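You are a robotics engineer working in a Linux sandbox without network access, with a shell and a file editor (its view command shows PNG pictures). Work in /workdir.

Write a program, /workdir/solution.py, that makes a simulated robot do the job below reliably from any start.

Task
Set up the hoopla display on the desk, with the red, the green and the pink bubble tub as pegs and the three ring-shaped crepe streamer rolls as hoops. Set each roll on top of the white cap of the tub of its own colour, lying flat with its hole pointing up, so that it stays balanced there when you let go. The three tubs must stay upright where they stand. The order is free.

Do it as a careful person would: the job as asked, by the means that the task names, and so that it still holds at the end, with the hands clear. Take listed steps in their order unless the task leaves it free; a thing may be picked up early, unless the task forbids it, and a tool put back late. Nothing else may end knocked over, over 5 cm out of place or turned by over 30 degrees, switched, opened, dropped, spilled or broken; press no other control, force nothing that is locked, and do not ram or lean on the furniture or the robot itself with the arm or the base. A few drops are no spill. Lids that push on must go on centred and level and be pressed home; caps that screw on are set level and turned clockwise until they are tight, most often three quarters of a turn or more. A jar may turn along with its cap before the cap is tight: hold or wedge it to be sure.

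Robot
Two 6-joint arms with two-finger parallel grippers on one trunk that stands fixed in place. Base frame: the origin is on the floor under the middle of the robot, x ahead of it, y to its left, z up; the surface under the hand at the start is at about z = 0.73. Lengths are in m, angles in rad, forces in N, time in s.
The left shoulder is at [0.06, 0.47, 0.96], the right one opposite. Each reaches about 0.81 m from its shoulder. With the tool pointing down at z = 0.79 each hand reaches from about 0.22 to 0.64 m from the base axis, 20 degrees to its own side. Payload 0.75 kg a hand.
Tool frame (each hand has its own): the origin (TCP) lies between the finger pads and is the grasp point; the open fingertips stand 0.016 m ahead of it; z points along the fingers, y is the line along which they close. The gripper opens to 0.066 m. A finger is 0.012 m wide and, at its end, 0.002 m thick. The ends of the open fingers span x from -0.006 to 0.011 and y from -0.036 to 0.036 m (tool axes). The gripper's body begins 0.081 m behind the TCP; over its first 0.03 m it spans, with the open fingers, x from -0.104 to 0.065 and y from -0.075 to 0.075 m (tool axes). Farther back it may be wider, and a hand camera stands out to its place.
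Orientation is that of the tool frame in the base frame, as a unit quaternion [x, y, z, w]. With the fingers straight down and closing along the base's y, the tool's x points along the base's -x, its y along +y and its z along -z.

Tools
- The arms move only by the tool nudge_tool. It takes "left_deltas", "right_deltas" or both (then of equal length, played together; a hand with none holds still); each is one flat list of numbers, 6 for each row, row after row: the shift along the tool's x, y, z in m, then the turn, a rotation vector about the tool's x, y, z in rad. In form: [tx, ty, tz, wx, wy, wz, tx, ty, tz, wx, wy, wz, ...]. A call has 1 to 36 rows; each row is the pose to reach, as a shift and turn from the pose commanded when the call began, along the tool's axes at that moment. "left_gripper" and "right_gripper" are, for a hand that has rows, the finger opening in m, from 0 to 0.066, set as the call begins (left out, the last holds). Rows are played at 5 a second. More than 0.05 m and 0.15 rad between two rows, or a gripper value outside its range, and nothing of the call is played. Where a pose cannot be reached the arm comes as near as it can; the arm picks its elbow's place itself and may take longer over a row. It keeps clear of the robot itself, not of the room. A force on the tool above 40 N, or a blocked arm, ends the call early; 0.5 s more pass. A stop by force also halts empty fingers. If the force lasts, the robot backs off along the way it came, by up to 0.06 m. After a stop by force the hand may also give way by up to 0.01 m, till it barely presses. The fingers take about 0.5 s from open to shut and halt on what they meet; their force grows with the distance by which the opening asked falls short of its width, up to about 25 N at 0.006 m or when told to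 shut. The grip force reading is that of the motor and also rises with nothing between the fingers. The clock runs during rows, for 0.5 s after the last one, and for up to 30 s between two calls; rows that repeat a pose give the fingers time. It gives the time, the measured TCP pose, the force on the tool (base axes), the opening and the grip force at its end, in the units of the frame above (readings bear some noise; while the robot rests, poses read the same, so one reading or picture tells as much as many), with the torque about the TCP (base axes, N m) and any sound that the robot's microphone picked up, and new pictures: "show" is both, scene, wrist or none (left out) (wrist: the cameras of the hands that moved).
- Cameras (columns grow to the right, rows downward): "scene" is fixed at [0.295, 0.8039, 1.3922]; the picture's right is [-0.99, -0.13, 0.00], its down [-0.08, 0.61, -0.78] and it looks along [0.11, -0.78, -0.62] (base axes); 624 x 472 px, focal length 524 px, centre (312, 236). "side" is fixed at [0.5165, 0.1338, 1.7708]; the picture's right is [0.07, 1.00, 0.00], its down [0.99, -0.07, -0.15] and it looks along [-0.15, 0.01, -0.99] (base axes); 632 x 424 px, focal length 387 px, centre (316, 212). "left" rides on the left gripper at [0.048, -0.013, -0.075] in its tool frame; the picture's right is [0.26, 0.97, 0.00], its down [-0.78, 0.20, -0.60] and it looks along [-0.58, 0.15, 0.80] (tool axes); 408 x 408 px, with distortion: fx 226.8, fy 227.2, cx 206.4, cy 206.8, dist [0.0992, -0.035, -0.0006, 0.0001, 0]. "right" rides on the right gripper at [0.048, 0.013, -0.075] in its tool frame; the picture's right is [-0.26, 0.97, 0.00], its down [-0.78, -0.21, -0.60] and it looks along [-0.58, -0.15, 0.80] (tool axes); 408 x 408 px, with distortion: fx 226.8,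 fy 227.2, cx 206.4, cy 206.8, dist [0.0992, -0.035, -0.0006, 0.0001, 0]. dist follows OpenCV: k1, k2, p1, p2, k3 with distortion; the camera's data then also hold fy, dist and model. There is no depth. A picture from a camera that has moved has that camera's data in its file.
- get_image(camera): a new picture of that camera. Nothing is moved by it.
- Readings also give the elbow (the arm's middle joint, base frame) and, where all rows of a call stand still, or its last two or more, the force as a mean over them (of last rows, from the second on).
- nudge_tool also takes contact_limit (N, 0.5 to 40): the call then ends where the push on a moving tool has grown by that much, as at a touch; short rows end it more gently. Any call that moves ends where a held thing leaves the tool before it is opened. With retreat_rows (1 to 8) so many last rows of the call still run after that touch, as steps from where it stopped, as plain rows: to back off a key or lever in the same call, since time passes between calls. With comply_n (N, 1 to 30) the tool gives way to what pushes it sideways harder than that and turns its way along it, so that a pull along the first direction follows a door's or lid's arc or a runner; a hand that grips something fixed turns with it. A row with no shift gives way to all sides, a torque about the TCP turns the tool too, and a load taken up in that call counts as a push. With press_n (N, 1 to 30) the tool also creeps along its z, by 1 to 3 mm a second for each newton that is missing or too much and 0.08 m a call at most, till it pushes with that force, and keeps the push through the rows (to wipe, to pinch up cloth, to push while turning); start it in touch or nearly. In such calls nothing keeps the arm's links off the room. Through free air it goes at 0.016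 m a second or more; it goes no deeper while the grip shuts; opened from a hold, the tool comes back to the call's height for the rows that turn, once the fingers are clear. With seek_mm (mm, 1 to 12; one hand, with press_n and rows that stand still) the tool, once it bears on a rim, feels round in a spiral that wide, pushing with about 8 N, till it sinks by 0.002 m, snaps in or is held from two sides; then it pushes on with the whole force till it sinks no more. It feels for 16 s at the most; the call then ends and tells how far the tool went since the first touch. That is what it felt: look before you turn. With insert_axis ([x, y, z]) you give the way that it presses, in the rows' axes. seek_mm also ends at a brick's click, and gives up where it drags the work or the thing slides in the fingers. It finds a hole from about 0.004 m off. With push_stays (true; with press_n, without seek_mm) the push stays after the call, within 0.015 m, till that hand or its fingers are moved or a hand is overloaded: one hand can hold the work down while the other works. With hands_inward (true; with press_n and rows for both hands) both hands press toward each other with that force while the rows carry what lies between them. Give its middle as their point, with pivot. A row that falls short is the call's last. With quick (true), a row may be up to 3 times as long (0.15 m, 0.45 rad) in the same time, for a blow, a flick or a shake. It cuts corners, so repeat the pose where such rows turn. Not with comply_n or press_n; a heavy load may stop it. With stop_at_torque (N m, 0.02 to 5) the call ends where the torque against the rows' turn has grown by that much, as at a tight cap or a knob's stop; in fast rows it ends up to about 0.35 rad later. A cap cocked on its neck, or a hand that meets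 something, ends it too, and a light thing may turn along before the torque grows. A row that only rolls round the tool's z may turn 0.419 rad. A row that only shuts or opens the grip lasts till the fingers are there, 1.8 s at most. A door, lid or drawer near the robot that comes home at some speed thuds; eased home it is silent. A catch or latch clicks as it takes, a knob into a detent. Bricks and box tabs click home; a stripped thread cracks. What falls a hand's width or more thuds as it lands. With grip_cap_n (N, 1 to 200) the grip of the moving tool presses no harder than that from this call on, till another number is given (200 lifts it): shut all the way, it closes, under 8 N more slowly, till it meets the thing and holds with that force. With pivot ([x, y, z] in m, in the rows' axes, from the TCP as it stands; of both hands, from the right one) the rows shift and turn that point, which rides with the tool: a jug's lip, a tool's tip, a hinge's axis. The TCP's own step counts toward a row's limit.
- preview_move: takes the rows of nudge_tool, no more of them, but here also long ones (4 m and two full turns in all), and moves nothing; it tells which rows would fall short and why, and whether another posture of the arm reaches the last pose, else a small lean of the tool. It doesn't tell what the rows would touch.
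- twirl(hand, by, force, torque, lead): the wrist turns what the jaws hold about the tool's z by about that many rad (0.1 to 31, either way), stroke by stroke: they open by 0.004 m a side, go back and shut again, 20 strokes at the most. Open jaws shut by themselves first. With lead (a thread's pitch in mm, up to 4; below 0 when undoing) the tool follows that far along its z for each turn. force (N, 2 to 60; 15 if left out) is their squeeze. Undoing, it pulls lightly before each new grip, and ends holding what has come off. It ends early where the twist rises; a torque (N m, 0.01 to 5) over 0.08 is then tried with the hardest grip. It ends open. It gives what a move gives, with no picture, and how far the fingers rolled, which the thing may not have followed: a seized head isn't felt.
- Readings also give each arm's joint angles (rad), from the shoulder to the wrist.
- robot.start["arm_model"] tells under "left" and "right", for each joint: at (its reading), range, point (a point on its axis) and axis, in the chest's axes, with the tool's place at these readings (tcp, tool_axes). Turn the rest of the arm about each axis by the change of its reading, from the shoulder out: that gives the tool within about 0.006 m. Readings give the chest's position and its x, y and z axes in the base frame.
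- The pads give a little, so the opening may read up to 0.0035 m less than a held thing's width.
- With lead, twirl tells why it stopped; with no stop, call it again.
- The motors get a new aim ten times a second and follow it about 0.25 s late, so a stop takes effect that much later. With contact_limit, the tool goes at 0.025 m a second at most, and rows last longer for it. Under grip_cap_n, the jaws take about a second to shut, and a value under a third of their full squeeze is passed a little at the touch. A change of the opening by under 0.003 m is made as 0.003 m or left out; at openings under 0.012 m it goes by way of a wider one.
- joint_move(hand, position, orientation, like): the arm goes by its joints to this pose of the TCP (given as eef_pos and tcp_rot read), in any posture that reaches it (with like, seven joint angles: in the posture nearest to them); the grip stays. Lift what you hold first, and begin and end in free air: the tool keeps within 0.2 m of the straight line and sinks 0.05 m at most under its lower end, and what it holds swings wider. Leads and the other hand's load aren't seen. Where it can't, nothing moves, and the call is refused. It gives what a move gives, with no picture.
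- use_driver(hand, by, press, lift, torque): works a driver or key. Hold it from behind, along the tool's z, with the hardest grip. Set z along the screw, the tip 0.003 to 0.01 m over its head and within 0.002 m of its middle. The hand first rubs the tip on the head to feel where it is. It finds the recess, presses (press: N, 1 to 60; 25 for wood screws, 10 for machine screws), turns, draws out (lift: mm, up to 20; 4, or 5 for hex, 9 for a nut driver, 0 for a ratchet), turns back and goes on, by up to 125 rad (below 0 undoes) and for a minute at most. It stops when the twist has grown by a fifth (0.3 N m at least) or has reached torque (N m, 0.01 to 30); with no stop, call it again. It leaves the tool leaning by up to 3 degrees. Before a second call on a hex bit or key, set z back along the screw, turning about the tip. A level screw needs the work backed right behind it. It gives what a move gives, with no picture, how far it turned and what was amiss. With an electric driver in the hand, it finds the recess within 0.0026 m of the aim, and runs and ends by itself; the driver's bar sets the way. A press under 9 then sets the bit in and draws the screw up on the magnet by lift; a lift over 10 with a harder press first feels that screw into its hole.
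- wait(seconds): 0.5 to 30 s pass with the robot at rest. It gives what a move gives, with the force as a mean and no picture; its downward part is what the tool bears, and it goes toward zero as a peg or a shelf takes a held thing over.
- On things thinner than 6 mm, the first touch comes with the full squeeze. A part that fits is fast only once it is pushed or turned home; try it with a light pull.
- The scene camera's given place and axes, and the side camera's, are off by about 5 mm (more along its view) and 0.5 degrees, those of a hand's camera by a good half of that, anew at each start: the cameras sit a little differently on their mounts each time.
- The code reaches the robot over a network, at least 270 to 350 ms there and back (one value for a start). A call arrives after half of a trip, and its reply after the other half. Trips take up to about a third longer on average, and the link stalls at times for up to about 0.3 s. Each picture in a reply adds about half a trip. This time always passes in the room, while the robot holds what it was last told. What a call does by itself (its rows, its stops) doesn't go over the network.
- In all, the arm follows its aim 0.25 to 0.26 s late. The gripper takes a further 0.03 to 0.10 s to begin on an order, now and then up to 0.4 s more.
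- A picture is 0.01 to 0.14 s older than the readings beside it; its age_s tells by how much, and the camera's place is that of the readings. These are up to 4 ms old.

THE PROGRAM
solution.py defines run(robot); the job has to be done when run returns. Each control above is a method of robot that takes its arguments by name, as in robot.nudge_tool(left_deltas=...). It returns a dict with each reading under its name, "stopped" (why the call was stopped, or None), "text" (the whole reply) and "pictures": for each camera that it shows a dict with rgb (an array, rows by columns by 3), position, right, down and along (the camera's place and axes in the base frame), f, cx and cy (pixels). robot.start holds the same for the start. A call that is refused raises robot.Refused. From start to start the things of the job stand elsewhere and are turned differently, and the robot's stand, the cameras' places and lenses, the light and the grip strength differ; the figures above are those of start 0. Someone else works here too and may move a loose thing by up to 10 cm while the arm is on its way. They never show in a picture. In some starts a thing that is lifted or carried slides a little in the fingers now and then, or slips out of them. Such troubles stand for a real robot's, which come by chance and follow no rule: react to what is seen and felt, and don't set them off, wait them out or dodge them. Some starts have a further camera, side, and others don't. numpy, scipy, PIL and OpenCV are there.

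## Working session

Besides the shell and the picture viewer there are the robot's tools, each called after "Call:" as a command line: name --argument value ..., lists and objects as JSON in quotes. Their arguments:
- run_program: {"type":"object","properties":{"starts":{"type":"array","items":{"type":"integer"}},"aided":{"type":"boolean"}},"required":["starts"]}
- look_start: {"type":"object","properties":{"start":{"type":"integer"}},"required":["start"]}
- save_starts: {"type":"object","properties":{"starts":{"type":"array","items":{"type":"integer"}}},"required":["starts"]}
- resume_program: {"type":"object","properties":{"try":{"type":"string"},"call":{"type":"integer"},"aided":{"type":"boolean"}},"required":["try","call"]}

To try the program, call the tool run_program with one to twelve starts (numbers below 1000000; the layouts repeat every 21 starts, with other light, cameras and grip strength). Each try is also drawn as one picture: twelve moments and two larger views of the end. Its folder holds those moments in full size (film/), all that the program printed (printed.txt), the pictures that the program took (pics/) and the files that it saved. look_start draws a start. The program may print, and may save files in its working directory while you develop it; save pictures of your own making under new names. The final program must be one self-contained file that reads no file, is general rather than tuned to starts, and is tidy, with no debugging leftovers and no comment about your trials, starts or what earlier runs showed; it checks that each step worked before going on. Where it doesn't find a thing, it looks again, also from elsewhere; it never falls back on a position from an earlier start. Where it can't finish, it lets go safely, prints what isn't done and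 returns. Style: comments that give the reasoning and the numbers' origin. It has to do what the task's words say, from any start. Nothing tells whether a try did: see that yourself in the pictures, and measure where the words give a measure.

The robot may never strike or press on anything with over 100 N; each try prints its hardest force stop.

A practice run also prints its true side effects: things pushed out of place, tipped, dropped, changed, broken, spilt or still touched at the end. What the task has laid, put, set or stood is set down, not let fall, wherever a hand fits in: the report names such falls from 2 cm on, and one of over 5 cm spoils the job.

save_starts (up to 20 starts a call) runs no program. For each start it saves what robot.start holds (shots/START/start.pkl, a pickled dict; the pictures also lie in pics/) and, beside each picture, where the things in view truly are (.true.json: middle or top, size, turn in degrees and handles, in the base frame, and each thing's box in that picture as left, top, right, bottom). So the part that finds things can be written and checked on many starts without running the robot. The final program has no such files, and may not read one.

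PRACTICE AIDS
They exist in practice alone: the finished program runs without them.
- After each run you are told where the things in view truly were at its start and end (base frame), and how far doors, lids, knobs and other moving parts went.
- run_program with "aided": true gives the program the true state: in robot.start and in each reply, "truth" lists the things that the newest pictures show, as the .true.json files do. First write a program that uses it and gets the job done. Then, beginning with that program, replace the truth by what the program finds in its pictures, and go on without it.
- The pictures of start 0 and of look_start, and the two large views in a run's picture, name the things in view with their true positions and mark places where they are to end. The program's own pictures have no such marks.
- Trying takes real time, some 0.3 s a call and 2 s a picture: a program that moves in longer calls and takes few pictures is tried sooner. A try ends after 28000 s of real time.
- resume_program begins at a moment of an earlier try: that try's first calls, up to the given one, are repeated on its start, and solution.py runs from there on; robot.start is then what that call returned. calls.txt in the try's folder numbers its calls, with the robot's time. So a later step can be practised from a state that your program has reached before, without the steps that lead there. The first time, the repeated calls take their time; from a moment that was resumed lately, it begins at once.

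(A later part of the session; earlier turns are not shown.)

Call:
run_program --starts '[17,18,19,20,22,1001,2002,3003,4004,5005,6006,7007]' --aided true

```text
start 17: the program ran to its end; ended at 178 s after 60 calls; force stops 0; side effects: none; picture: runs/009_start17/film.png
truly, at the start (base frame, m): crepe streamer roll middle [0.535, 0.037, 0.752], turned 82.0 degrees; bubble tub middle [0.289, 0.074, 0.782], turned 161.0 degrees; crepe streamer roll middle [0.337, -0.07, 0.752], turned 52.0 degrees; bubble tub middle [0.537, -0.056, 0.782], turned 65.0 degrees; crepe streamer roll middle [0.298, -0.337, 0.752], turned 69.0 degrees; bubble tub middle [0.469, -0.269, 0.782], turned -14.0 degrees
truly, at the end (base frame, m): crepe streamer roll middle [0.287, 0.076, 0.857], turned 63.0 degrees; bubble tub middle [0.289, 0.073, 0.782], turned 161.0 degrees; crepe streamer roll middle [0.539, -0.055, 0.857], turned 38.0 degrees; bubble tub middle [0.537, -0.056, 0.782], turned 65.0 degrees; crepe streamer roll middle [0.471, -0.269, 0.857], turned -43.0 degrees; bubble tub middle [0.469, -0.269, 0.782], turned -14.0 degrees
truly, parts that move: second chair seat turns from 0 (shut) to 360 (open) degrees: 0 at the start, 0 to 0 on the way, 0 at the end
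PLAN ('red', 'roll') left lean 33 swing 0 to ('red', 'tub') cost 0.0 spots 74
PLAN ('green', 'roll') right lean 33 swing 0 to ('green', 'tub') cost 0.1 spots 74
PLAN ('pink', 'roll') right lean 33 swing 130 to ('pink', 'tub') cost 2.6 spots 74
All three rolls stand on their tubs.

start 18: the program ran to its end; ended at 185 s after 63 calls; force stops 0; side effects: none; picture: runs/009_start18/film.png
truly, at the start (base frame, m): crepe streamer roll middle [0.566, 0.31, 0.752], turned -123.0 degrees; bubble tub middle [0.493, 0.223, 0.782], turned -121.0 degrees; crepe streamer roll middle [0.474, 0.057, 0.752], turned -96.0 degrees; bubble tub middle [0.663, 0.132, 0.782], turned -113.0 degrees; crepe streamer roll middle [0.371, -0.249, 0.752], turned 133.0 degrees; bubble tub middle [0.563, -0.184, 0.782], turned 93.0 degrees; ribbon spool middle [0.67, 0.275, 0.743], turned -90.0 degrees
truly, at the end (base frame, m): crepe streamer roll middle [0.493, 0.226, 0.857], turned -112.0 degrees; bubble tub middle [0.493, 0.223, 0.782], turned -121.0 degrees; crepe streamer roll middle [0.663, 0.131, 0.857], turned -92.0 degrees; bubble tub middle [0.663, 0.132, 0.782], turned -113.0 degrees; crepe streamer roll middle [0.565, -0.183, 0.857], turned 129.0 degrees; bubble tub middle [0.563, -0.184, 0.782], turned 93.0 degrees
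truly, parts that move: second chair seat turns from 0 (shut) to 360 (open) degrees: 0 at the start, 0 to 0 on the way, 0 at the end
PLAN ('pink', 'roll') right lean 33 swing 0 to ('pink', 'tub') cost 0.0 spots 88
PLAN ('green', 'roll') left lean 45 swing 0 to ('green', 'tub') cost 2.5 spots 88
MOVED ('green', 'roll') [-64.5 -24.    0. ]
Planning anew: what the hand was making for has been moved.
PLAN ('red', 'roll') left lean 27 swing -20 to ('red', 'tub') cost 1.5 spots 88
PLAN ('green', 'roll') left lean 45 swing 0 to ('green', 'tub') cost 2.5 spots 88
All three rolls stand on their tubs.

start 19: the program ran to its end; ended at 160 s after 56 calls; force stops 0; side effects: none; picture: runs/009_start19/film.png
truly, at the start (base frame, m): crepe streamer roll middle [0.476, 0.026, 0.752], turned -38.0 degrees; bubble tub middle [0.346, 0.074, 0.782], turned -149.0 degrees; crepe streamer roll middle [0.409, -0.184, 0.752], turned 109.0 degrees; bubble tub middle [0.618, -0.156, 0.782], turned 165.0 degrees; crepe streamer roll middle [0.55, -0.241, 0.752], turned 167.0 degrees; bubble tub middle [0.668, -0.309, 0.782], turned 144.0 degrees; ribbon spool middle [0.67, 0.12, 0.743], turned -90.0 degrees
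truly, at the end (base frame, m): crepe streamer roll middle [0.346, 0.074, 0.857], turned -22.0 degrees; bubble tub middle [0.346, 0.074, 0.782], turned -149.0 degrees; crepe streamer roll middle [0.62, -0.156, 0.857], turned 98.0 degrees; bubble tub middle [0.618, -0.156, 0.782], turned 165.0 degrees; crepe streamer roll middle [0.672, -0.31, 0.857], turned 156.0 degrees; bubble tub middle [0.668, -0.309, 0.782], turned 144.0 degrees
truly, parts that move: second chair seat turns from 0 (shut) to 360 (open) degrees: 0 at the start, 0 to 0 on the way, 0 at the end
PLAN ('red', 'roll') right lean 33 swing 0 to ('red', 'tub') cost 0.0 spots 89
PLAN ('pink', 'roll') right lean 33 swing 0 to ('pink', 'tub') cost 0.0 spots 89
PLAN ('green', 'roll') right lean 33 swing 0 to ('green', 'tub') cost 0.0 spots 89
All three rolls stand on their tubs.

start 20: the program ran to its end; ended at 178 s after 60 calls; force stops 0; side effects: none; picture: runs/009_start20/film.png
truly, at the start (base frame, m): crepe streamer roll middle [0.509, 0.042, 0.752], turned -50.0 degrees; bubble tub middle [0.371, -0.015, 0.782], turned 156.0 degrees; crepe streamer roll middle [0.48, -0.178, 0.752], turned 20.0 degrees; bubble tub middle [0.615, -0.102, 0.782], turned 23.0 degrees; crepe streamer roll middle [0.397, -0.388, 0.752], turned -98.0 degrees; bubble tub middle [0.547, -0.389, 0.782], turned 144.0 degrees; ribbon spool middle [0.67, 0.088, 0.743], turned -90.0 degrees
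truly, at the end (base frame, m): crepe streamer roll middle [0.371, -0.016, 0.857], turned -66.0 degrees; bubble tub middle [0.371, -0.015, 0.782], turned 157.0 degrees; crepe streamer roll middle [0.615, -0.102, 0.857], turned 23.0 degrees; bubble tub middle [0.615, -0.102, 0.782], turned 23.0 degrees; crepe streamer roll middle [0.547, -0.389, 0.857], turned -101.0 degrees; bubble tub middle [0.547, -0.389, 0.782], turned 145.0 degrees
truly, parts that move: second chair seat turns from 0 (shut) to 360 (open) degrees: 0 at the start, 0 to 0 on the way, 0 at the end
PLAN ('red', 'roll') left lean 33 swing 0 to ('red', 'tub') cost 0.0 spots 71
MOVED ('red', 'roll') [22.5 54.   0. ]
Planning anew: what the hand was making for has been moved.
PLAN ('red', 'roll') left lean 33 swing 0 to ('red', 'tub') cost 0.0 spots 71
PLAN ('pink', 'roll') right lean 33 swing 0 to ('pink', 'tub') cost 0.0 spots 71
PLAN ('green', 'roll') right lean 39 swing 0 to ('green', 'tub') cost 0.5 spots 71
All three rolls stand on their tubs.

start 22: the program ran to its end; ended at 195 s after 67 calls; force stops 0; side effects: none; picture: runs/009_start22/film.png
truly, at the start (base frame, m): crepe streamer roll middle [0.415, 0.228, 0.752], turned 108.0 degrees; bubble tub middle [0.349, 0.094, 0.782], turned -11.0 degrees; crepe streamer roll middle [0.371, -0.078, 0.752], turned 0.0 degrees; bubble tub middle [0.493, 0.051, 0.782], turned 89.0 degrees; crepe streamer roll middle [0.434, -0.159, 0.752], turned 80.0 degrees; bubble tub middle [0.607, -0.135, 0.782], turned -179.0 degrees; ribbon spool middle [0.554, 0.21, 0.743], turned -90.0 degrees
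truly, at the end (base frame, m): crepe streamer roll middle [0.35, 0.093, 0.857], turned 91.0 degrees; bubble tub middle [0.349, 0.094, 0.782], turned -11.0 degrees; crepe streamer roll middle [0.493, 0.051, 0.857], turned 41.0 degrees; bubble tub middle [0.493, 0.051, 0.782], turned 89.0 degrees; crepe streamer roll middle [0.609, -0.136, 0.857], turned 76.0 degrees; bubble tub middle [0.607, -0.135, 0.782], turned -179.0 degrees
PLAN ('green', 'roll') left lean 27 swing 0 to ('green', 'tub') cost 0.3 spots 83
MOVED ('green', 'roll') [-63.  -64.5   0. ]
Planning anew: what the hand was making for has been moved.
PLAN ('green', 'roll') left lean 39 swing -20 to ('green', 'tub') cost 1.3 spots 83
PLAN ('red', 'roll') left lean 33 swing 0 to ('red', 'tub') cost 0.0 spots 83
PLAN ('pink', 'roll') right lean 33 swing 0 to ('pink', 'tub') cost 0.0 spots 83
All three rolls stand on their tubs.

start 1001: the program ran to its end; ended at 189 s after 68 calls; force stops 0; side effects: none; picture: runs/009_start1001/film.png
truly, at the start (base frame, m): crepe streamer roll middle [0.491, 0.158, 0.752], turned 103.0 degrees; bubble tub middle [0.379, 0.253, 0.782], turned 126.0 degrees; crepe streamer roll middle [0.374, 0.063, 0.752], turned -172.0 degrees; bubble tub middle [0.522, -0.019, 0.782], turned 78.0 degrees; crepe streamer roll middle [0.376, -0.061, 0.752], turned -7.0 degrees; bubble tub middle [0.653, -0.131, 0.782], turned 149.0 degrees; ribbon spool middle [0.67, 0.289, 0.743], turned -90.0 degrees
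truly, at the end (base frame, m): crepe streamer roll middle [0.386, 0.25, 0.857], turned 24.0 degrees; bubble tub middle [0.379, 0.253, 0.782], turned 126.0 degrees; crepe streamer roll middle [0.524, -0.02, 0.857], turned 170.0 degrees; bubble tub middle [0.522, -0.019, 0.782], turned 78.0 degrees; crepe streamer roll middle [0.657, -0.132, 0.857], turned -31.0 degrees; bubble tub middle [0.653, -0.131, 0.782], turned 149.0 degrees
PLAN ('pink', 'roll') right lean 45 swing 0 to ('pink', 'tub') cost 2.4 spots 88
PLAN ('green', 'roll') right lean 33 swing 0 to ('green', 'tub') cost 0.0 spots 88
PLAN ('red', 'roll') left lean 27 swing 90 to ('red', 'tub') cost 2.4 spots 88
All three rolls stand on their tubs.

start 2002: the program ran to its end; ended at 187 s after 60 calls; force stops 0; side effects: none; picture: runs/009_start2002/film.png
truly, at the start (base frame, m): crepe streamer roll middle [0.388, 0.2, 0.752], turned -168.0 degrees; bubble tub middle [0.463, 0.031, 0.782], turned -130.0 degrees; crepe streamer roll middle [0.42, -0.051, 0.752], turned -151.0 degrees; bubble tub middle [0.65, -0.101, 0.782], turned -41.0 degrees; crepe streamer roll middle [0.287, -0.165, 0.752], turned 168.0 degrees; bubble tub middle [0.527, -0.126, 0.782], turned 22.0 degrees; ribbon spool middle [0.627, 0.21, 0.743], turned -90.0 degrees
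truly, at the end (base frame, m): crepe streamer roll middle [0.464, 0.032, 0.857], turned 179.0 degrees; bubble tub middle [0.463, 0.031, 0.782], turned -130.0 degrees; crepe streamer roll middle [0.648, -0.102, 0.857], turned -172.0 degrees; bubble tub middle [0.65, -0.101, 0.782], turned -41.0 degrees; crepe streamer roll middle [0.524, -0.128, 0.857], turned 35.0 degrees; bubble tub middle [0.527, -0.126, 0.782], turned 22.0 degrees
PLAN ('red', 'roll') left lean 33 swing 0 to ('red', 'tub') cost 0.0 spots 84
PLAN ('green', 'roll') right lean 45 swing 0 to ('green', 'tub') cost 3.7 spots 84
PLAN ('pink', 'roll') right lean 33 swing 130 to ('pink', 'tub') cost 2.5 spots 84
All three rolls stand on their tubs.

start 3003: the program ran to its end; ended at 230 s after 74 calls; force stops 0; side effects: none; picture: runs/009_start3003/film.png
truly, at the start (base frame, m): crepe streamer roll middle [0.398, 0.245, 0.752], turned 22.0 degrees; bubble tub middle [0.328, 0.385, 0.782], turned -93.0 degrees; crepe streamer roll middle [0.401, 0.093, 0.752], turned 45.0 degrees; bubble tub middle [0.701, 0.217, 0.782], turned -141.0 degrees; crepe streamer roll middle [0.49, -0.157, 0.752], turned -45.0 degrees; bubble tub middle [0.544, 0.106, 0.782], turned -176.0 degrees; ribbon spool middle [0.67, 0.376, 0.743], turned -90.0 degrees
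truly, at the end (base frame, m): crepe streamer roll middle [0.328, 0.384, 0.857], turned 34.0 degrees; bubble tub middle [0.328, 0.385, 0.782], turned -93.0 degrees; crepe streamer roll middle [0.699, 0.216, 0.857], turned 71.0 degrees; bubble tub middle [0.701, 0.217, 0.782], turned -141.0 degrees; crepe streamer roll middle [0.544, 0.102, 0.857], turned -4.0 degrees; bubble tub middle [0.544, 0.106, 0.782], turned -176.0 degrees
truly, parts that move: second chair seat turns from 0 (shut) to 360 (open) degrees: 0 at the start, 0 to 0 on the way, 0 at the end
PLAN ('red', 'roll') left lean 27 swing 0 to ('red', 'tub') cost 1.0 spots 88
PLAN ('green', 'roll') left lean 45 swing 0 to ('green', 'tub') cost 2.5 spots 88
PLAN ('pink', 'roll') right lean 33 swing 0 to [360. -90. 730.] cost 8.0 spots 88
PLAN ('pink', 'roll') left lean 33 swing 0 to ('pink', 'tub') cost 0.0 spots 88
All three rolls stand on their tubs.

start 4004: the program ran to its end; ended at 169 s after 56 calls; force stops 0; side effects: none; picture: runs/009_start4004/film.png
truly, at the start (base frame, m): crepe streamer roll middle [0.491, 0.158, 0.752], turned 103.0 degrees; bubble tub middle [0.379, 0.253, 0.782], turned 126.0 degrees; crepe streamer roll middle [0.374, 0.063, 0.752], turned -172.0 degrees; bubble tub middle [0.522, -0.019, 0.782], turned 78.0 degrees; crepe streamer roll middle [0.376, -0.061, 0.752], turned -7.0 degrees; bubble tub middle [0.653, -0.131, 0.782], turned 149.0 degrees
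truly, at the end (base frame, m): crepe streamer roll middle [0.379, 0.251, 0.857], turned 21.0 degrees; bubble tub middle [0.379, 0.253, 0.782], turned 127.0 degrees; crepe streamer roll middle [0.522, -0.018, 0.857], turned 172.0 degrees; bubble tub middle [0.522, -0.019, 0.782], turned 78.0 degrees; crepe streamer roll middle [0.65, -0.128, 0.857], turned -37.0 degrees; bubble tub middle [0.653, -0.131, 0.782], turned 149.0 degrees
PLAN ('pink', 'roll') right lean 45 swing 0 to ('pink', 'tub') cost 2.4 spots 88
PLAN ('green', 'roll') right lean 33 swing 0 to ('green', 'tub') cost 0.0 spots 88
PLAN ('red', 'roll') left lean 27 swing 90 to ('red', 'tub') cost 2.3 spots 88
All three rolls stand on their tubs.

start 5005: the program ran to its end; ended at 184 s after 59 calls; force stops 0; side effects: none; picture: runs/009_start5005/film.png
truly, at the start (base frame, m): crepe streamer roll middle [0.388, 0.2, 0.752], turned -168.0 degrees; bubble tub middle [0.463, 0.031, 0.782], turned -130.0 degrees; crepe streamer roll middle [0.42, -0.051, 0.752], turned -151.0 degrees; bubble tub middle [0.65, -0.101, 0.782], turned -41.0 degrees; crepe streamer roll middle [0.287, -0.165, 0.752], turned 168.0 degrees; bubble tub middle [0.527, -0.126, 0.782], turned 22.0 degrees; ribbon spool middle [0.627, 0.21, 0.743], turned -90.0 degrees
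truly, at the end (base frame, m): crepe streamer roll middle [0.463, 0.031, 0.857], turned -177.0 degrees; bubble tub middle [0.463, 0.031, 0.782], turned -130.0 degrees; crepe streamer roll middle [0.649, -0.103, 0.857], turned -167.0 degrees; bubble tub middle [0.65, -0.101, 0.782], turned -41.0 degrees; crepe streamer roll middle [0.53, -0.125, 0.857], turned 32.0 degrees; bubble tub middle [0.527, -0.126, 0.782], turned 22.0 degrees
PLAN ('red', 'roll') left lean 33 swing 0 to ('red', 'tub') cost 0.0 spots 88
PLAN ('green', 'roll') right lean 45 swing 0 to ('green', 'tub') cost 4.3 spots 88
PLAN ('pink', 'roll') right lean 33 swing 130 to ('pink', 'tub') cost 2.5 spots 88
All three rolls stand on their tubs.

start 6006: the program ran to its end; ended at 392 s after 144 calls; force stops 0; side effects: none; picture: runs/009_start6006/film.png
truly, at the start (base frame, m): crepe streamer roll middle [0.398, 0.245, 0.752], turned 22.0 degrees; bubble tub middle [0.328, 0.385, 0.782], turned -93.0 degrees; crepe streamer roll middle [0.401, 0.093, 0.752], turned 45.0 degrees; bubble tub middle [0.701, 0.217, 0.782], turned -141.0 degrees; crepe streamer roll middle [0.49, -0.157, 0.752], turned -45.0 degrees; bubble tub middle [0.544, 0.106, 0.782], turned -176.0 degrees; ribbon spool middle [0.67, 0.376, 0.743], turned -90.0 degrees
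truly, at the end (base frame, m): crepe streamer roll middle [0.399, 0.248, 0.752], turned 37.0 degrees; bubble tub middle [0.328, 0.385, 0.782], turned -93.0 degrees; crepe streamer roll middle [0.703, 0.216, 0.857], turned 78.0 degrees; bubble tub middle [0.701, 0.217, 0.782], turned -141.0 degrees; crepe streamer roll middle [0.542, 0.107, 0.857], turned -5.0 degrees; bubble tub middle [0.544, 0.106, 0.782], turned -176.0 degrees
truly, parts that move: second chair seat turns from 0 (shut) to 360 (open) degrees: 0 at the start, 0 to 0 on the way, 0 at the end
PLAN ('red', 'roll') left lean 27 swing 0 to ('red', 'tub') cost 0.5 spots 88
FORGET ('red', 'tub')
Planning anew: the red tub is not seen where it was.
FORGET ('red', 'tub')
Planning anew: the red tub is not seen where it was.
FORGET ('red', 'tub')
Planning anew: the red tub is not seen where it was.
FORGET ('red', 'tub')
Planning anew: the red tub is not seen where it was.
FORGET ('red', 'tub')
Planning anew: the red tub is not seen where it was.
FORGET ('red', 'tub')
Planning anew: the red tub is not seen where it was.
FORGET ('red', 'tub')
Planning anew: the red tub is not seen where it was.
FORGET ('red', 'tub')
Planning anew: the red tub is not seen where it was.
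FORGET ('red', 'tub')
Planning anew: the red tub is not seen where it was.
FORGET ('red', 'tub')
Planning anew: the red tub is not seen where it was.
FORGET ('red', 'tub')
Planning anew: the red tub is not seen where it was.
PLAN ('green', 'roll') left lean 39 swing 0 to ('green', 'tub') cost 1.4 spots 88
PLAN ('pink', 'roll') right lean 33 swing 0 to [360. -90. 730.] cost 8.0 spots 88
PLAN ('pink', 'roll') left lean 33 swing 0 to ('pink', 'tub') cost 0.0 spots 88
Not done: no roll on the tub in red.

start 7007: the program ran to its end; ended at 199 s after 65 calls; force stops 0; side effects: none; picture: runs/009_start7007/film.png
truly, at the start (base frame, m): crepe streamer roll middle [0.491, 0.158, 0.752], turned 103.0 degrees; bubble tub middle [0.379, 0.253, 0.782], turned 126.0 degrees; crepe streamer roll middle [0.374, 0.063, 0.752], turned -172.0 degrees; bubble tub middle [0.522, -0.019, 0.782], turned 78.0 degrees; crepe streamer roll middle [0.376, -0.061, 0.752], turned -7.0 degrees; bubble tub middle [0.653, -0.131, 0.782], turned 149.0 degrees
truly, at the end (base frame, m): crepe streamer roll middle [0.378, 0.254, 0.857], turned 22.0 degrees; bubble tub middle [0.38, 0.253, 0.782], turned 126.0 degrees; crepe streamer roll middle [0.52, -0.018, 0.857], turned 176.0 degrees; bubble tub middle [0.522, -0.019, 0.782], turned 78.0 degrees; crepe streamer roll middle [0.654, -0.13, 0.857], turned -44.0 degrees; bubble tub middle [0.653, -0.131, 0.782], turned 149.0 degrees
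PLAN ('pink', 'roll') right lean 39 swing 0 to ('pink', 'tub') cost 2.1 spots 86
PLAN ('green', 'roll') right lean 33 swing 0 to ('green', 'tub') cost 0.0 spots 86
FORGET ('green', 'roll')
Planning anew: the green roll is not seen where it was.
PLAN ('green', 'roll') right lean 27 swing 0 to ('green', 'tub') cost 0.8 spots 88
PLAN ('red', 'roll') left lean 27 swing 90 to ('red', 'tub') cost 2.4 spots 88
All three rolls stand on their tubs.
```

```bash
cd /workdir && ls && wc -l src/*.py && cat src/e_job.py
```

```text
dev
m.png
m_roll.png
m_scene0.png
m_scene1.png
m_scene2.png
m_side.png
m_tub.png
m_w.png
pics
runs
shots
solution.py
src
start0
  252 src/a_vision.py
  226 src/b_world.py
  124 src/c_arm.py
  151 src/d_plan.py
  286 src/e_job.py
 1039 total
# ---------------------------------------------------------------- the job

OPEN = 0.066
GRIP_N = 15  # ample for a roll of paper, and squashes it less than the full 25 N
BRISK, SLOW = 0.025, 0.008  # m a row, in the open and among the things
TRIES = 12  # attempts to take or to set down one roll, before it is given up


class Job:
    def __init__(self, robot):
        self.robot = robot
        self.arms = {hand: Arm(robot.start, hand) for hand in HANDS}
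        self.world = World(self.arms)
        self.fixed = [name for name in ("scene", "side") if name in robot.start["pictures"]]
        self.parked = {}  # the bearing of each arm that is out of the way
        self.approaches = {}  # how each hand last came down among the things
        self.spots = None  # free places on the desk, from the last survey
        self.origin = self.target = None  # where the held roll came from, with what swing, and where it goes
        self.tries = dict.fromkeys(COLOURS, 0)
        for name in self.fixed:
            self.take_in(name, robot.start["pictures"][name])
        for hand in HANDS:
            self.world.update(hand, robot.start["pictures"][hand])

    # ---- single calls

    def play(self, hand, commands, show=None, **options):
        """Plays commands, then takes in the readings and the pictures."""
        arm, world = self.arms[hand], self.world
        self.parked.pop(hand, None)
        position, axes = arm.position, arm.axes
        for first in range(0, len(commands), 36):
            batch = commands[first:first + 36]
            if show and first + 36 >= len(commands):
                options["show"] = show
            reply = self.robot.nudge_tool(**{hand + "_deltas": arm.rows(batch)}, **options)
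            arm.read(reply)
            arm.command = batch[-1]
            if reply["stopped"]:
                arm.halt(batch)
                break
        world.drift(hand, norm(arm.position - position) + 0.2 * norm(rotvec(axes.T @ arm.axes)))
        key = self.held(hand)
        if key and not 0.045 < arm.opening < OPEN - 0.002:
            world.forget(key)
            raise Setback(f"the {key[0]} roll is not in the fingers")
        if reply["stopped"]:
            raise Setback(reply["stopped"])
        for name in ("scene", hand):
            if name in reply["pictures"]:
                world.update(name, reply["pictures"][name])
        if key and hand in reply["pictures"]:
            self.approaches[hand] = Approach.holding(world, key, self.approaches[hand].swing)

    def move(self, hand, goals, pace, show=None):
        self.play(hand, self.arms[hand].path(goals, pace), show)

    def grip(self, hand, opening):
        self.play(hand, [self.arms[hand].command] * 6, **{hand + "_gripper": opening, "grip_cap_n": GRIP_N})

    def withdraw(self, hand, way, show=None):
        """Moves the hand back and up from where it is, keeping its attitude."""
        approach = self.approaches[hand]
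        self.move(hand, approach.postures(approach.foot(), way), 1.5 * SLOW, show)

    def rise(self, hand):
        """Gets a hand that is among the things up to where it can travel. Empty fingers first
        open and slide back off whatever is between them."""
        if not self.held(hand) and self.arms[hand].opening < OPEN - 0.002:
            self.grip(hand, OPEN)
        height = CRUISE_Z - self.world.tool(hand)[0][2]
        if height > 0.025 and hand in self.approaches:
            self.withdraw(hand, [(0, height)] if self.held(hand) else [(0.025, 0.012), (0.04, height)])

    def held(self, hand):
        return next((key for key, holder in self.world.holder.items() if holder == hand), None)

    def hang(self, hand, bearing, reach, height):
        """The posture with the hand high up and nearly upright; bearing counts toward the middle."""
        arm = self.arms[hand]
        bearing = -np.sign(arm.shoulder[1]) * bearing
        place = np.r_[arm.shoulder[:2] + reach * np.array([np.cos(bearing), np.sin(bearing)]), height]
        return arm.posture(place, np.zeros(3), unit(np.array([-0.2, 0, -1])), UP, 0.0)

    def park(self, hand, elsewhere=False):
        """Folds an arm away, ahead of its shoulder or in over the robot, whichever hides less
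        from the scene camera."""
        if hand in self.parked and not elsewhere:
            return
        arm, eye = self.arms[hand], self.world.aim("scene").position
        desk = np.array([[x, y, DESK_Z] for x in (0.3, 0.45, 0.6) for y in np.linspace(-0.4, 0.4, 9)])
        sights = unit(desk - eye)

        def hides(bearing):
            elbow, wrist, tcp, _ = arm.links(self.hang(hand, bearing, 0.28, 1.08))
            body = np.concatenate([np.linspace(elbow, wrist, 6), np.linspace(wrist, tcp, 4)]) - eye
            return (np.linalg.norm(np.cross(body[:, None], sights), axis=2).min(0) < 0.07).sum()

        bearing = min((b for b in (0.0, 1.2) if b != self.parked.get(hand)), key=hides)
        self.rise(hand)
        self.move(hand, [self.hang(hand, bearing, 0.28, 1.08)], BRISK)
        self.parked[hand] = bearing

    # ---- looking round

    def take_in(self, name, picture, least=World.SURE):
        world = self.world
        world.update(name, picture)
        if name in self.fixed:
            world.drop_absent(name)
        if world.discover(name, picture, least):
            world.update(name, picture)

    def look(self, name, least=World.SURE):
        self.take_in(name, self.robot.get_image(camera=name)["pictures"][name], least)

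    def survey(self):
        """Looks over the desk with the arms out of the way. What is not found is looked for with
        the arms elsewhere, then with the hands' cameras, and at last by a poorer match."""
        for elsewhere in (False, True):
            for hand in HANDS:
                self.park(hand, elsewhere)
            for name in self.fixed:
                self.look(name)
            self.spots = self.world.free_spots() if self.world.things() else np.zeros((0, 3))
            if not self.world.missing():
                return
        for hand in HANDS:
            for bearing in (0.3, 0.7, 1.0):
                if self.world.missing():
                    self.move(hand, [self.hang(hand, bearing, 0.36, 1.02)], BRISK)
                    self.look(hand)
            self.park(hand)
        if self.world.missing():
            self.look("scene", least=0.35)

    def is_known(self, colour):
        return (colour, "roll") in self.world.poses and (colour, "tub") in self.world.poses

    def is_done(self, colour):
        """Whether the roll is known to stand on the cap, with its middle inside the cap's rim."""
        world, key = self.world, (colour, "roll")
        return self.is_known(colour) and key not in world.holder and norm(world.thing(key).foot - world.cap(colour)) < CAP_R

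    # ---- handling

    def goal(self, target):
        """Where a roll's foot is to be taken or put: target is a thing's key or a spot."""
        if not isinstance(target, tuple):
            return target
        return self.world.seat(target[0]) if target[1] == "tub" else self.world.thing(target).foot

    def steer(self, hand, target, station, tolerance, pace=SLOW, show="wrist"):
        """Brings the hand to a station of its way, looking after each move, till it is within
        tolerance (ahead, sideways, in height). Returns whether it is."""
        world = self.world
        for _ in range(4):
            before = self.goal(target)
            self.move(hand, self.approaches[hand].postures(before, [station]), pace, show)
            # From the highest stations the target may be just outside the hand camera's picture.
            if isinstance(target, tuple) and station[1] < 0.07 and world.evidence(hand, target) < World.SURE:
                world.forget(target)
                raise Setback(f"the {target[0]} {target[1]} is not seen where it was")
            if norm(self.goal(target) - before) > 0.025:
                raise Setback("what the hand was making for has been moved")
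            if (np.abs(self.approaches[hand].miss(self.goal(target), station)) < tolerance).all():
                return True
        return False

    def descend(self, hand, key, target, way, stations):
        """Takes the hand over to the first of these stations and down the others, making sure at
        each that its way is still about as free as it was planned."""
        planned = self.approaches[hand].cost(self.goal(target), way, key)
        for i, station in enumerate(stations):
            self.steer(hand, target, station, 0.03 / (i + 1), 1.5 * SLOW if i else BRISK, "both" if i < 2 else "wrist")
            if self.approaches[hand].cost(self.goal(target), way, key) > 2 * planned + RELAY:
                raise Setback("the way in is not as free as it seemed")

    def fetch(self, colours):
        """Picks up the roll that is best taken next."""
        key, approach, self.target, cost = plan(self.world, colours, self.spots)
        hand = approach.hand
        self.tries[key[0]] += 1
        if cost >= HOPELESS:
            self.tries[key[0]] += TRIES // 2
            self.survey()
            raise Setback(f"no hand can get the {key[0]} roll to its tub")
        self.park(HANDS[1 - HANDS.index(hand)])
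        self.rise(hand)
        self.approaches[hand] = approach
        self.descend(hand, key, key, DESK_WAY, DESK_WAY[:3])
        # Fingertips a few mm off the line glance off the roll's round side and centre it.
        self.steer(hand, key, DESK_WAY[3], (0.006, 0.002, 0.006))
        if not self.steer(hand, key, DESK_WAY[4], 0.004):
            raise Setback(f"the fingers did not get round the {key[0]} roll")
        self.origin = self.goal(key), approach.swing
        self.world.hold(key, hand)
        self.grip(hand, 0.0)
        self.withdraw(hand, [(0, CRUISE_Z - approach.foot()[2] - GRIP_H)], "wrist")

    def deliver(self, key):
        """Takes the held roll to its target. If that can no longer be done with this grip, the
        roll goes back to where it came from."""
        world, colour, hand = self.world, key[0], self.world.holder[key]
        self.tries[colour] += 1
        self.rise(hand)
        target, swing = self.origin
        if self.is_known(colour) and self.tries[colour] <= TRIES:
            way = CAP_WAY if isinstance(self.target, tuple) else DESK_WAY
            costs = Approach.holding(world, key, SWINGS).cost(self.goal(self.target), way, key)
            if costs.min() < 1.5 * HOPELESS:  # some leeway, or a marginal plan would be tried for ever
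                target, swing = self.target, SWINGS[costs.argmin()]
        self.approaches[hand] = Approach.holding(world, key, swing)
        self.set_down(hand, key, target)

    def set_down(self, hand, key, target):
        """Sets the held roll on a tub or a spot, lets go and sees that it stays."""
        world, on_tub = self.world, isinstance(target, tuple)
        if on_tub:
            self.descend(hand, key, target, CAP_WAY, CAP_WAY[:2])
        else:  # straight down, since only the spot itself is known to be free
            self.descend(hand, key, target, DESK_WAY, [(0, DESK_WAY[0][1]), (0, 0.05)])
        for _ in range(3):
            self.steer(hand, target, CAP_WAY[2], (0.003, 0.003, 0.006) if on_tub else 0.008)
            self.touch_down(hand, target)
            # 6 mm leaves the roll's middle 10 mm inside the cap's rim.
            if not on_tub or norm(self.approaches[hand].miss(self.goal(target))[:2]) < 0.006:
                break
            self.withdraw(hand, [(0, 0.025)], "wrist")
        else:
            raise Setback(f"the {key[0]} roll would not come down on the middle of the cap")
        world.stand(Thing(key, np.r_[world.thing(key).foot[:2], self.goal(target)[2]]), 0.003)
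        self.grip(hand, OPEN)
        # Backward the fingers are soon wide of the roll; upward they would pass its whole side.
        self.withdraw(hand, [(0.03, 0.012), (0.055, 0.06)], "both")
        if world.evidence(hand, key) < World.SURE or on_tub and not self.is_done(key[0]):
            world.forget(key)
            raise Setback(f"the {key[0]} roll did not stay where it was put")

    def touch_down(self, hand, target):
        """Lowers the held roll till it rests. The force reading is mostly friction, but the arm is
        so soft that a few mm of command press with only a newton or two: the roll rests when
        the hand no longer follows. Only the shoulder feels its way down, in steps of 3 mm; with
        the other joints the blocked hand would creep ahead and drag the tub."""
        arm, approach, stalls = self.arms[hand], self.approaches[hand], 0
        self.move(hand, approach.postures(self.goal(target), CAP_WAY[3:]), SLOW / 2)
        dip = np.array([0, 0.003, 0, 0, 0, 0]) / norm((arm.position - arm.shoulder)[:2])
        for _ in range(8):
            height, gap = arm.position[2], approach.miss(self.goal(target))[2]
            self.play(hand, [arm.command + dip] * 2)
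            stalls = stalls + 1 if height - arm.position[2] < 0.0012 else 0
            if stalls >= (1 if gap < 0.002 else 2):  # friction alone can swallow one step
                self.play(hand, [arm.command], "wrist")
                return
        raise Setback("the roll found nothing to rest on")

    def step(self):
        """Takes the job one step on, from whatever state it is in. Returns False when a last
        look, with the hands out of the way, shows nothing more that can be done."""
        def ready():
            return [c for c in COLOURS if self.is_known(c) and not self.is_done(c) and self.tries[c] < TRIES]

        if self.world.holder:
            key, = self.world.holder
            if not self.is_known(key[0]):
                self.survey()
            self.deliver(key)
            return True
        if self.spots is None or self.world.missing() or not ready():
            self.survey()
        if not ready():
            return False
        self.fetch(ready())
        return True


def run(robot):
    job = Job(robot)
    for _ in range(len(COLOURS) * TRIES + 10):  # the spare steps are for putting a roll back and the last look
        try:
            if not job.step():
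                break
        except (Setback, robot.Refused) as setback:
            print(f"Planning anew: {setback}.")
    left = [colour for colour in COLOURS if not job.is_done(colour)]
    print(f"Not done: no roll on the tub in {', '.join(left)}." if left else "All three rolls stand on their tubs.")
```

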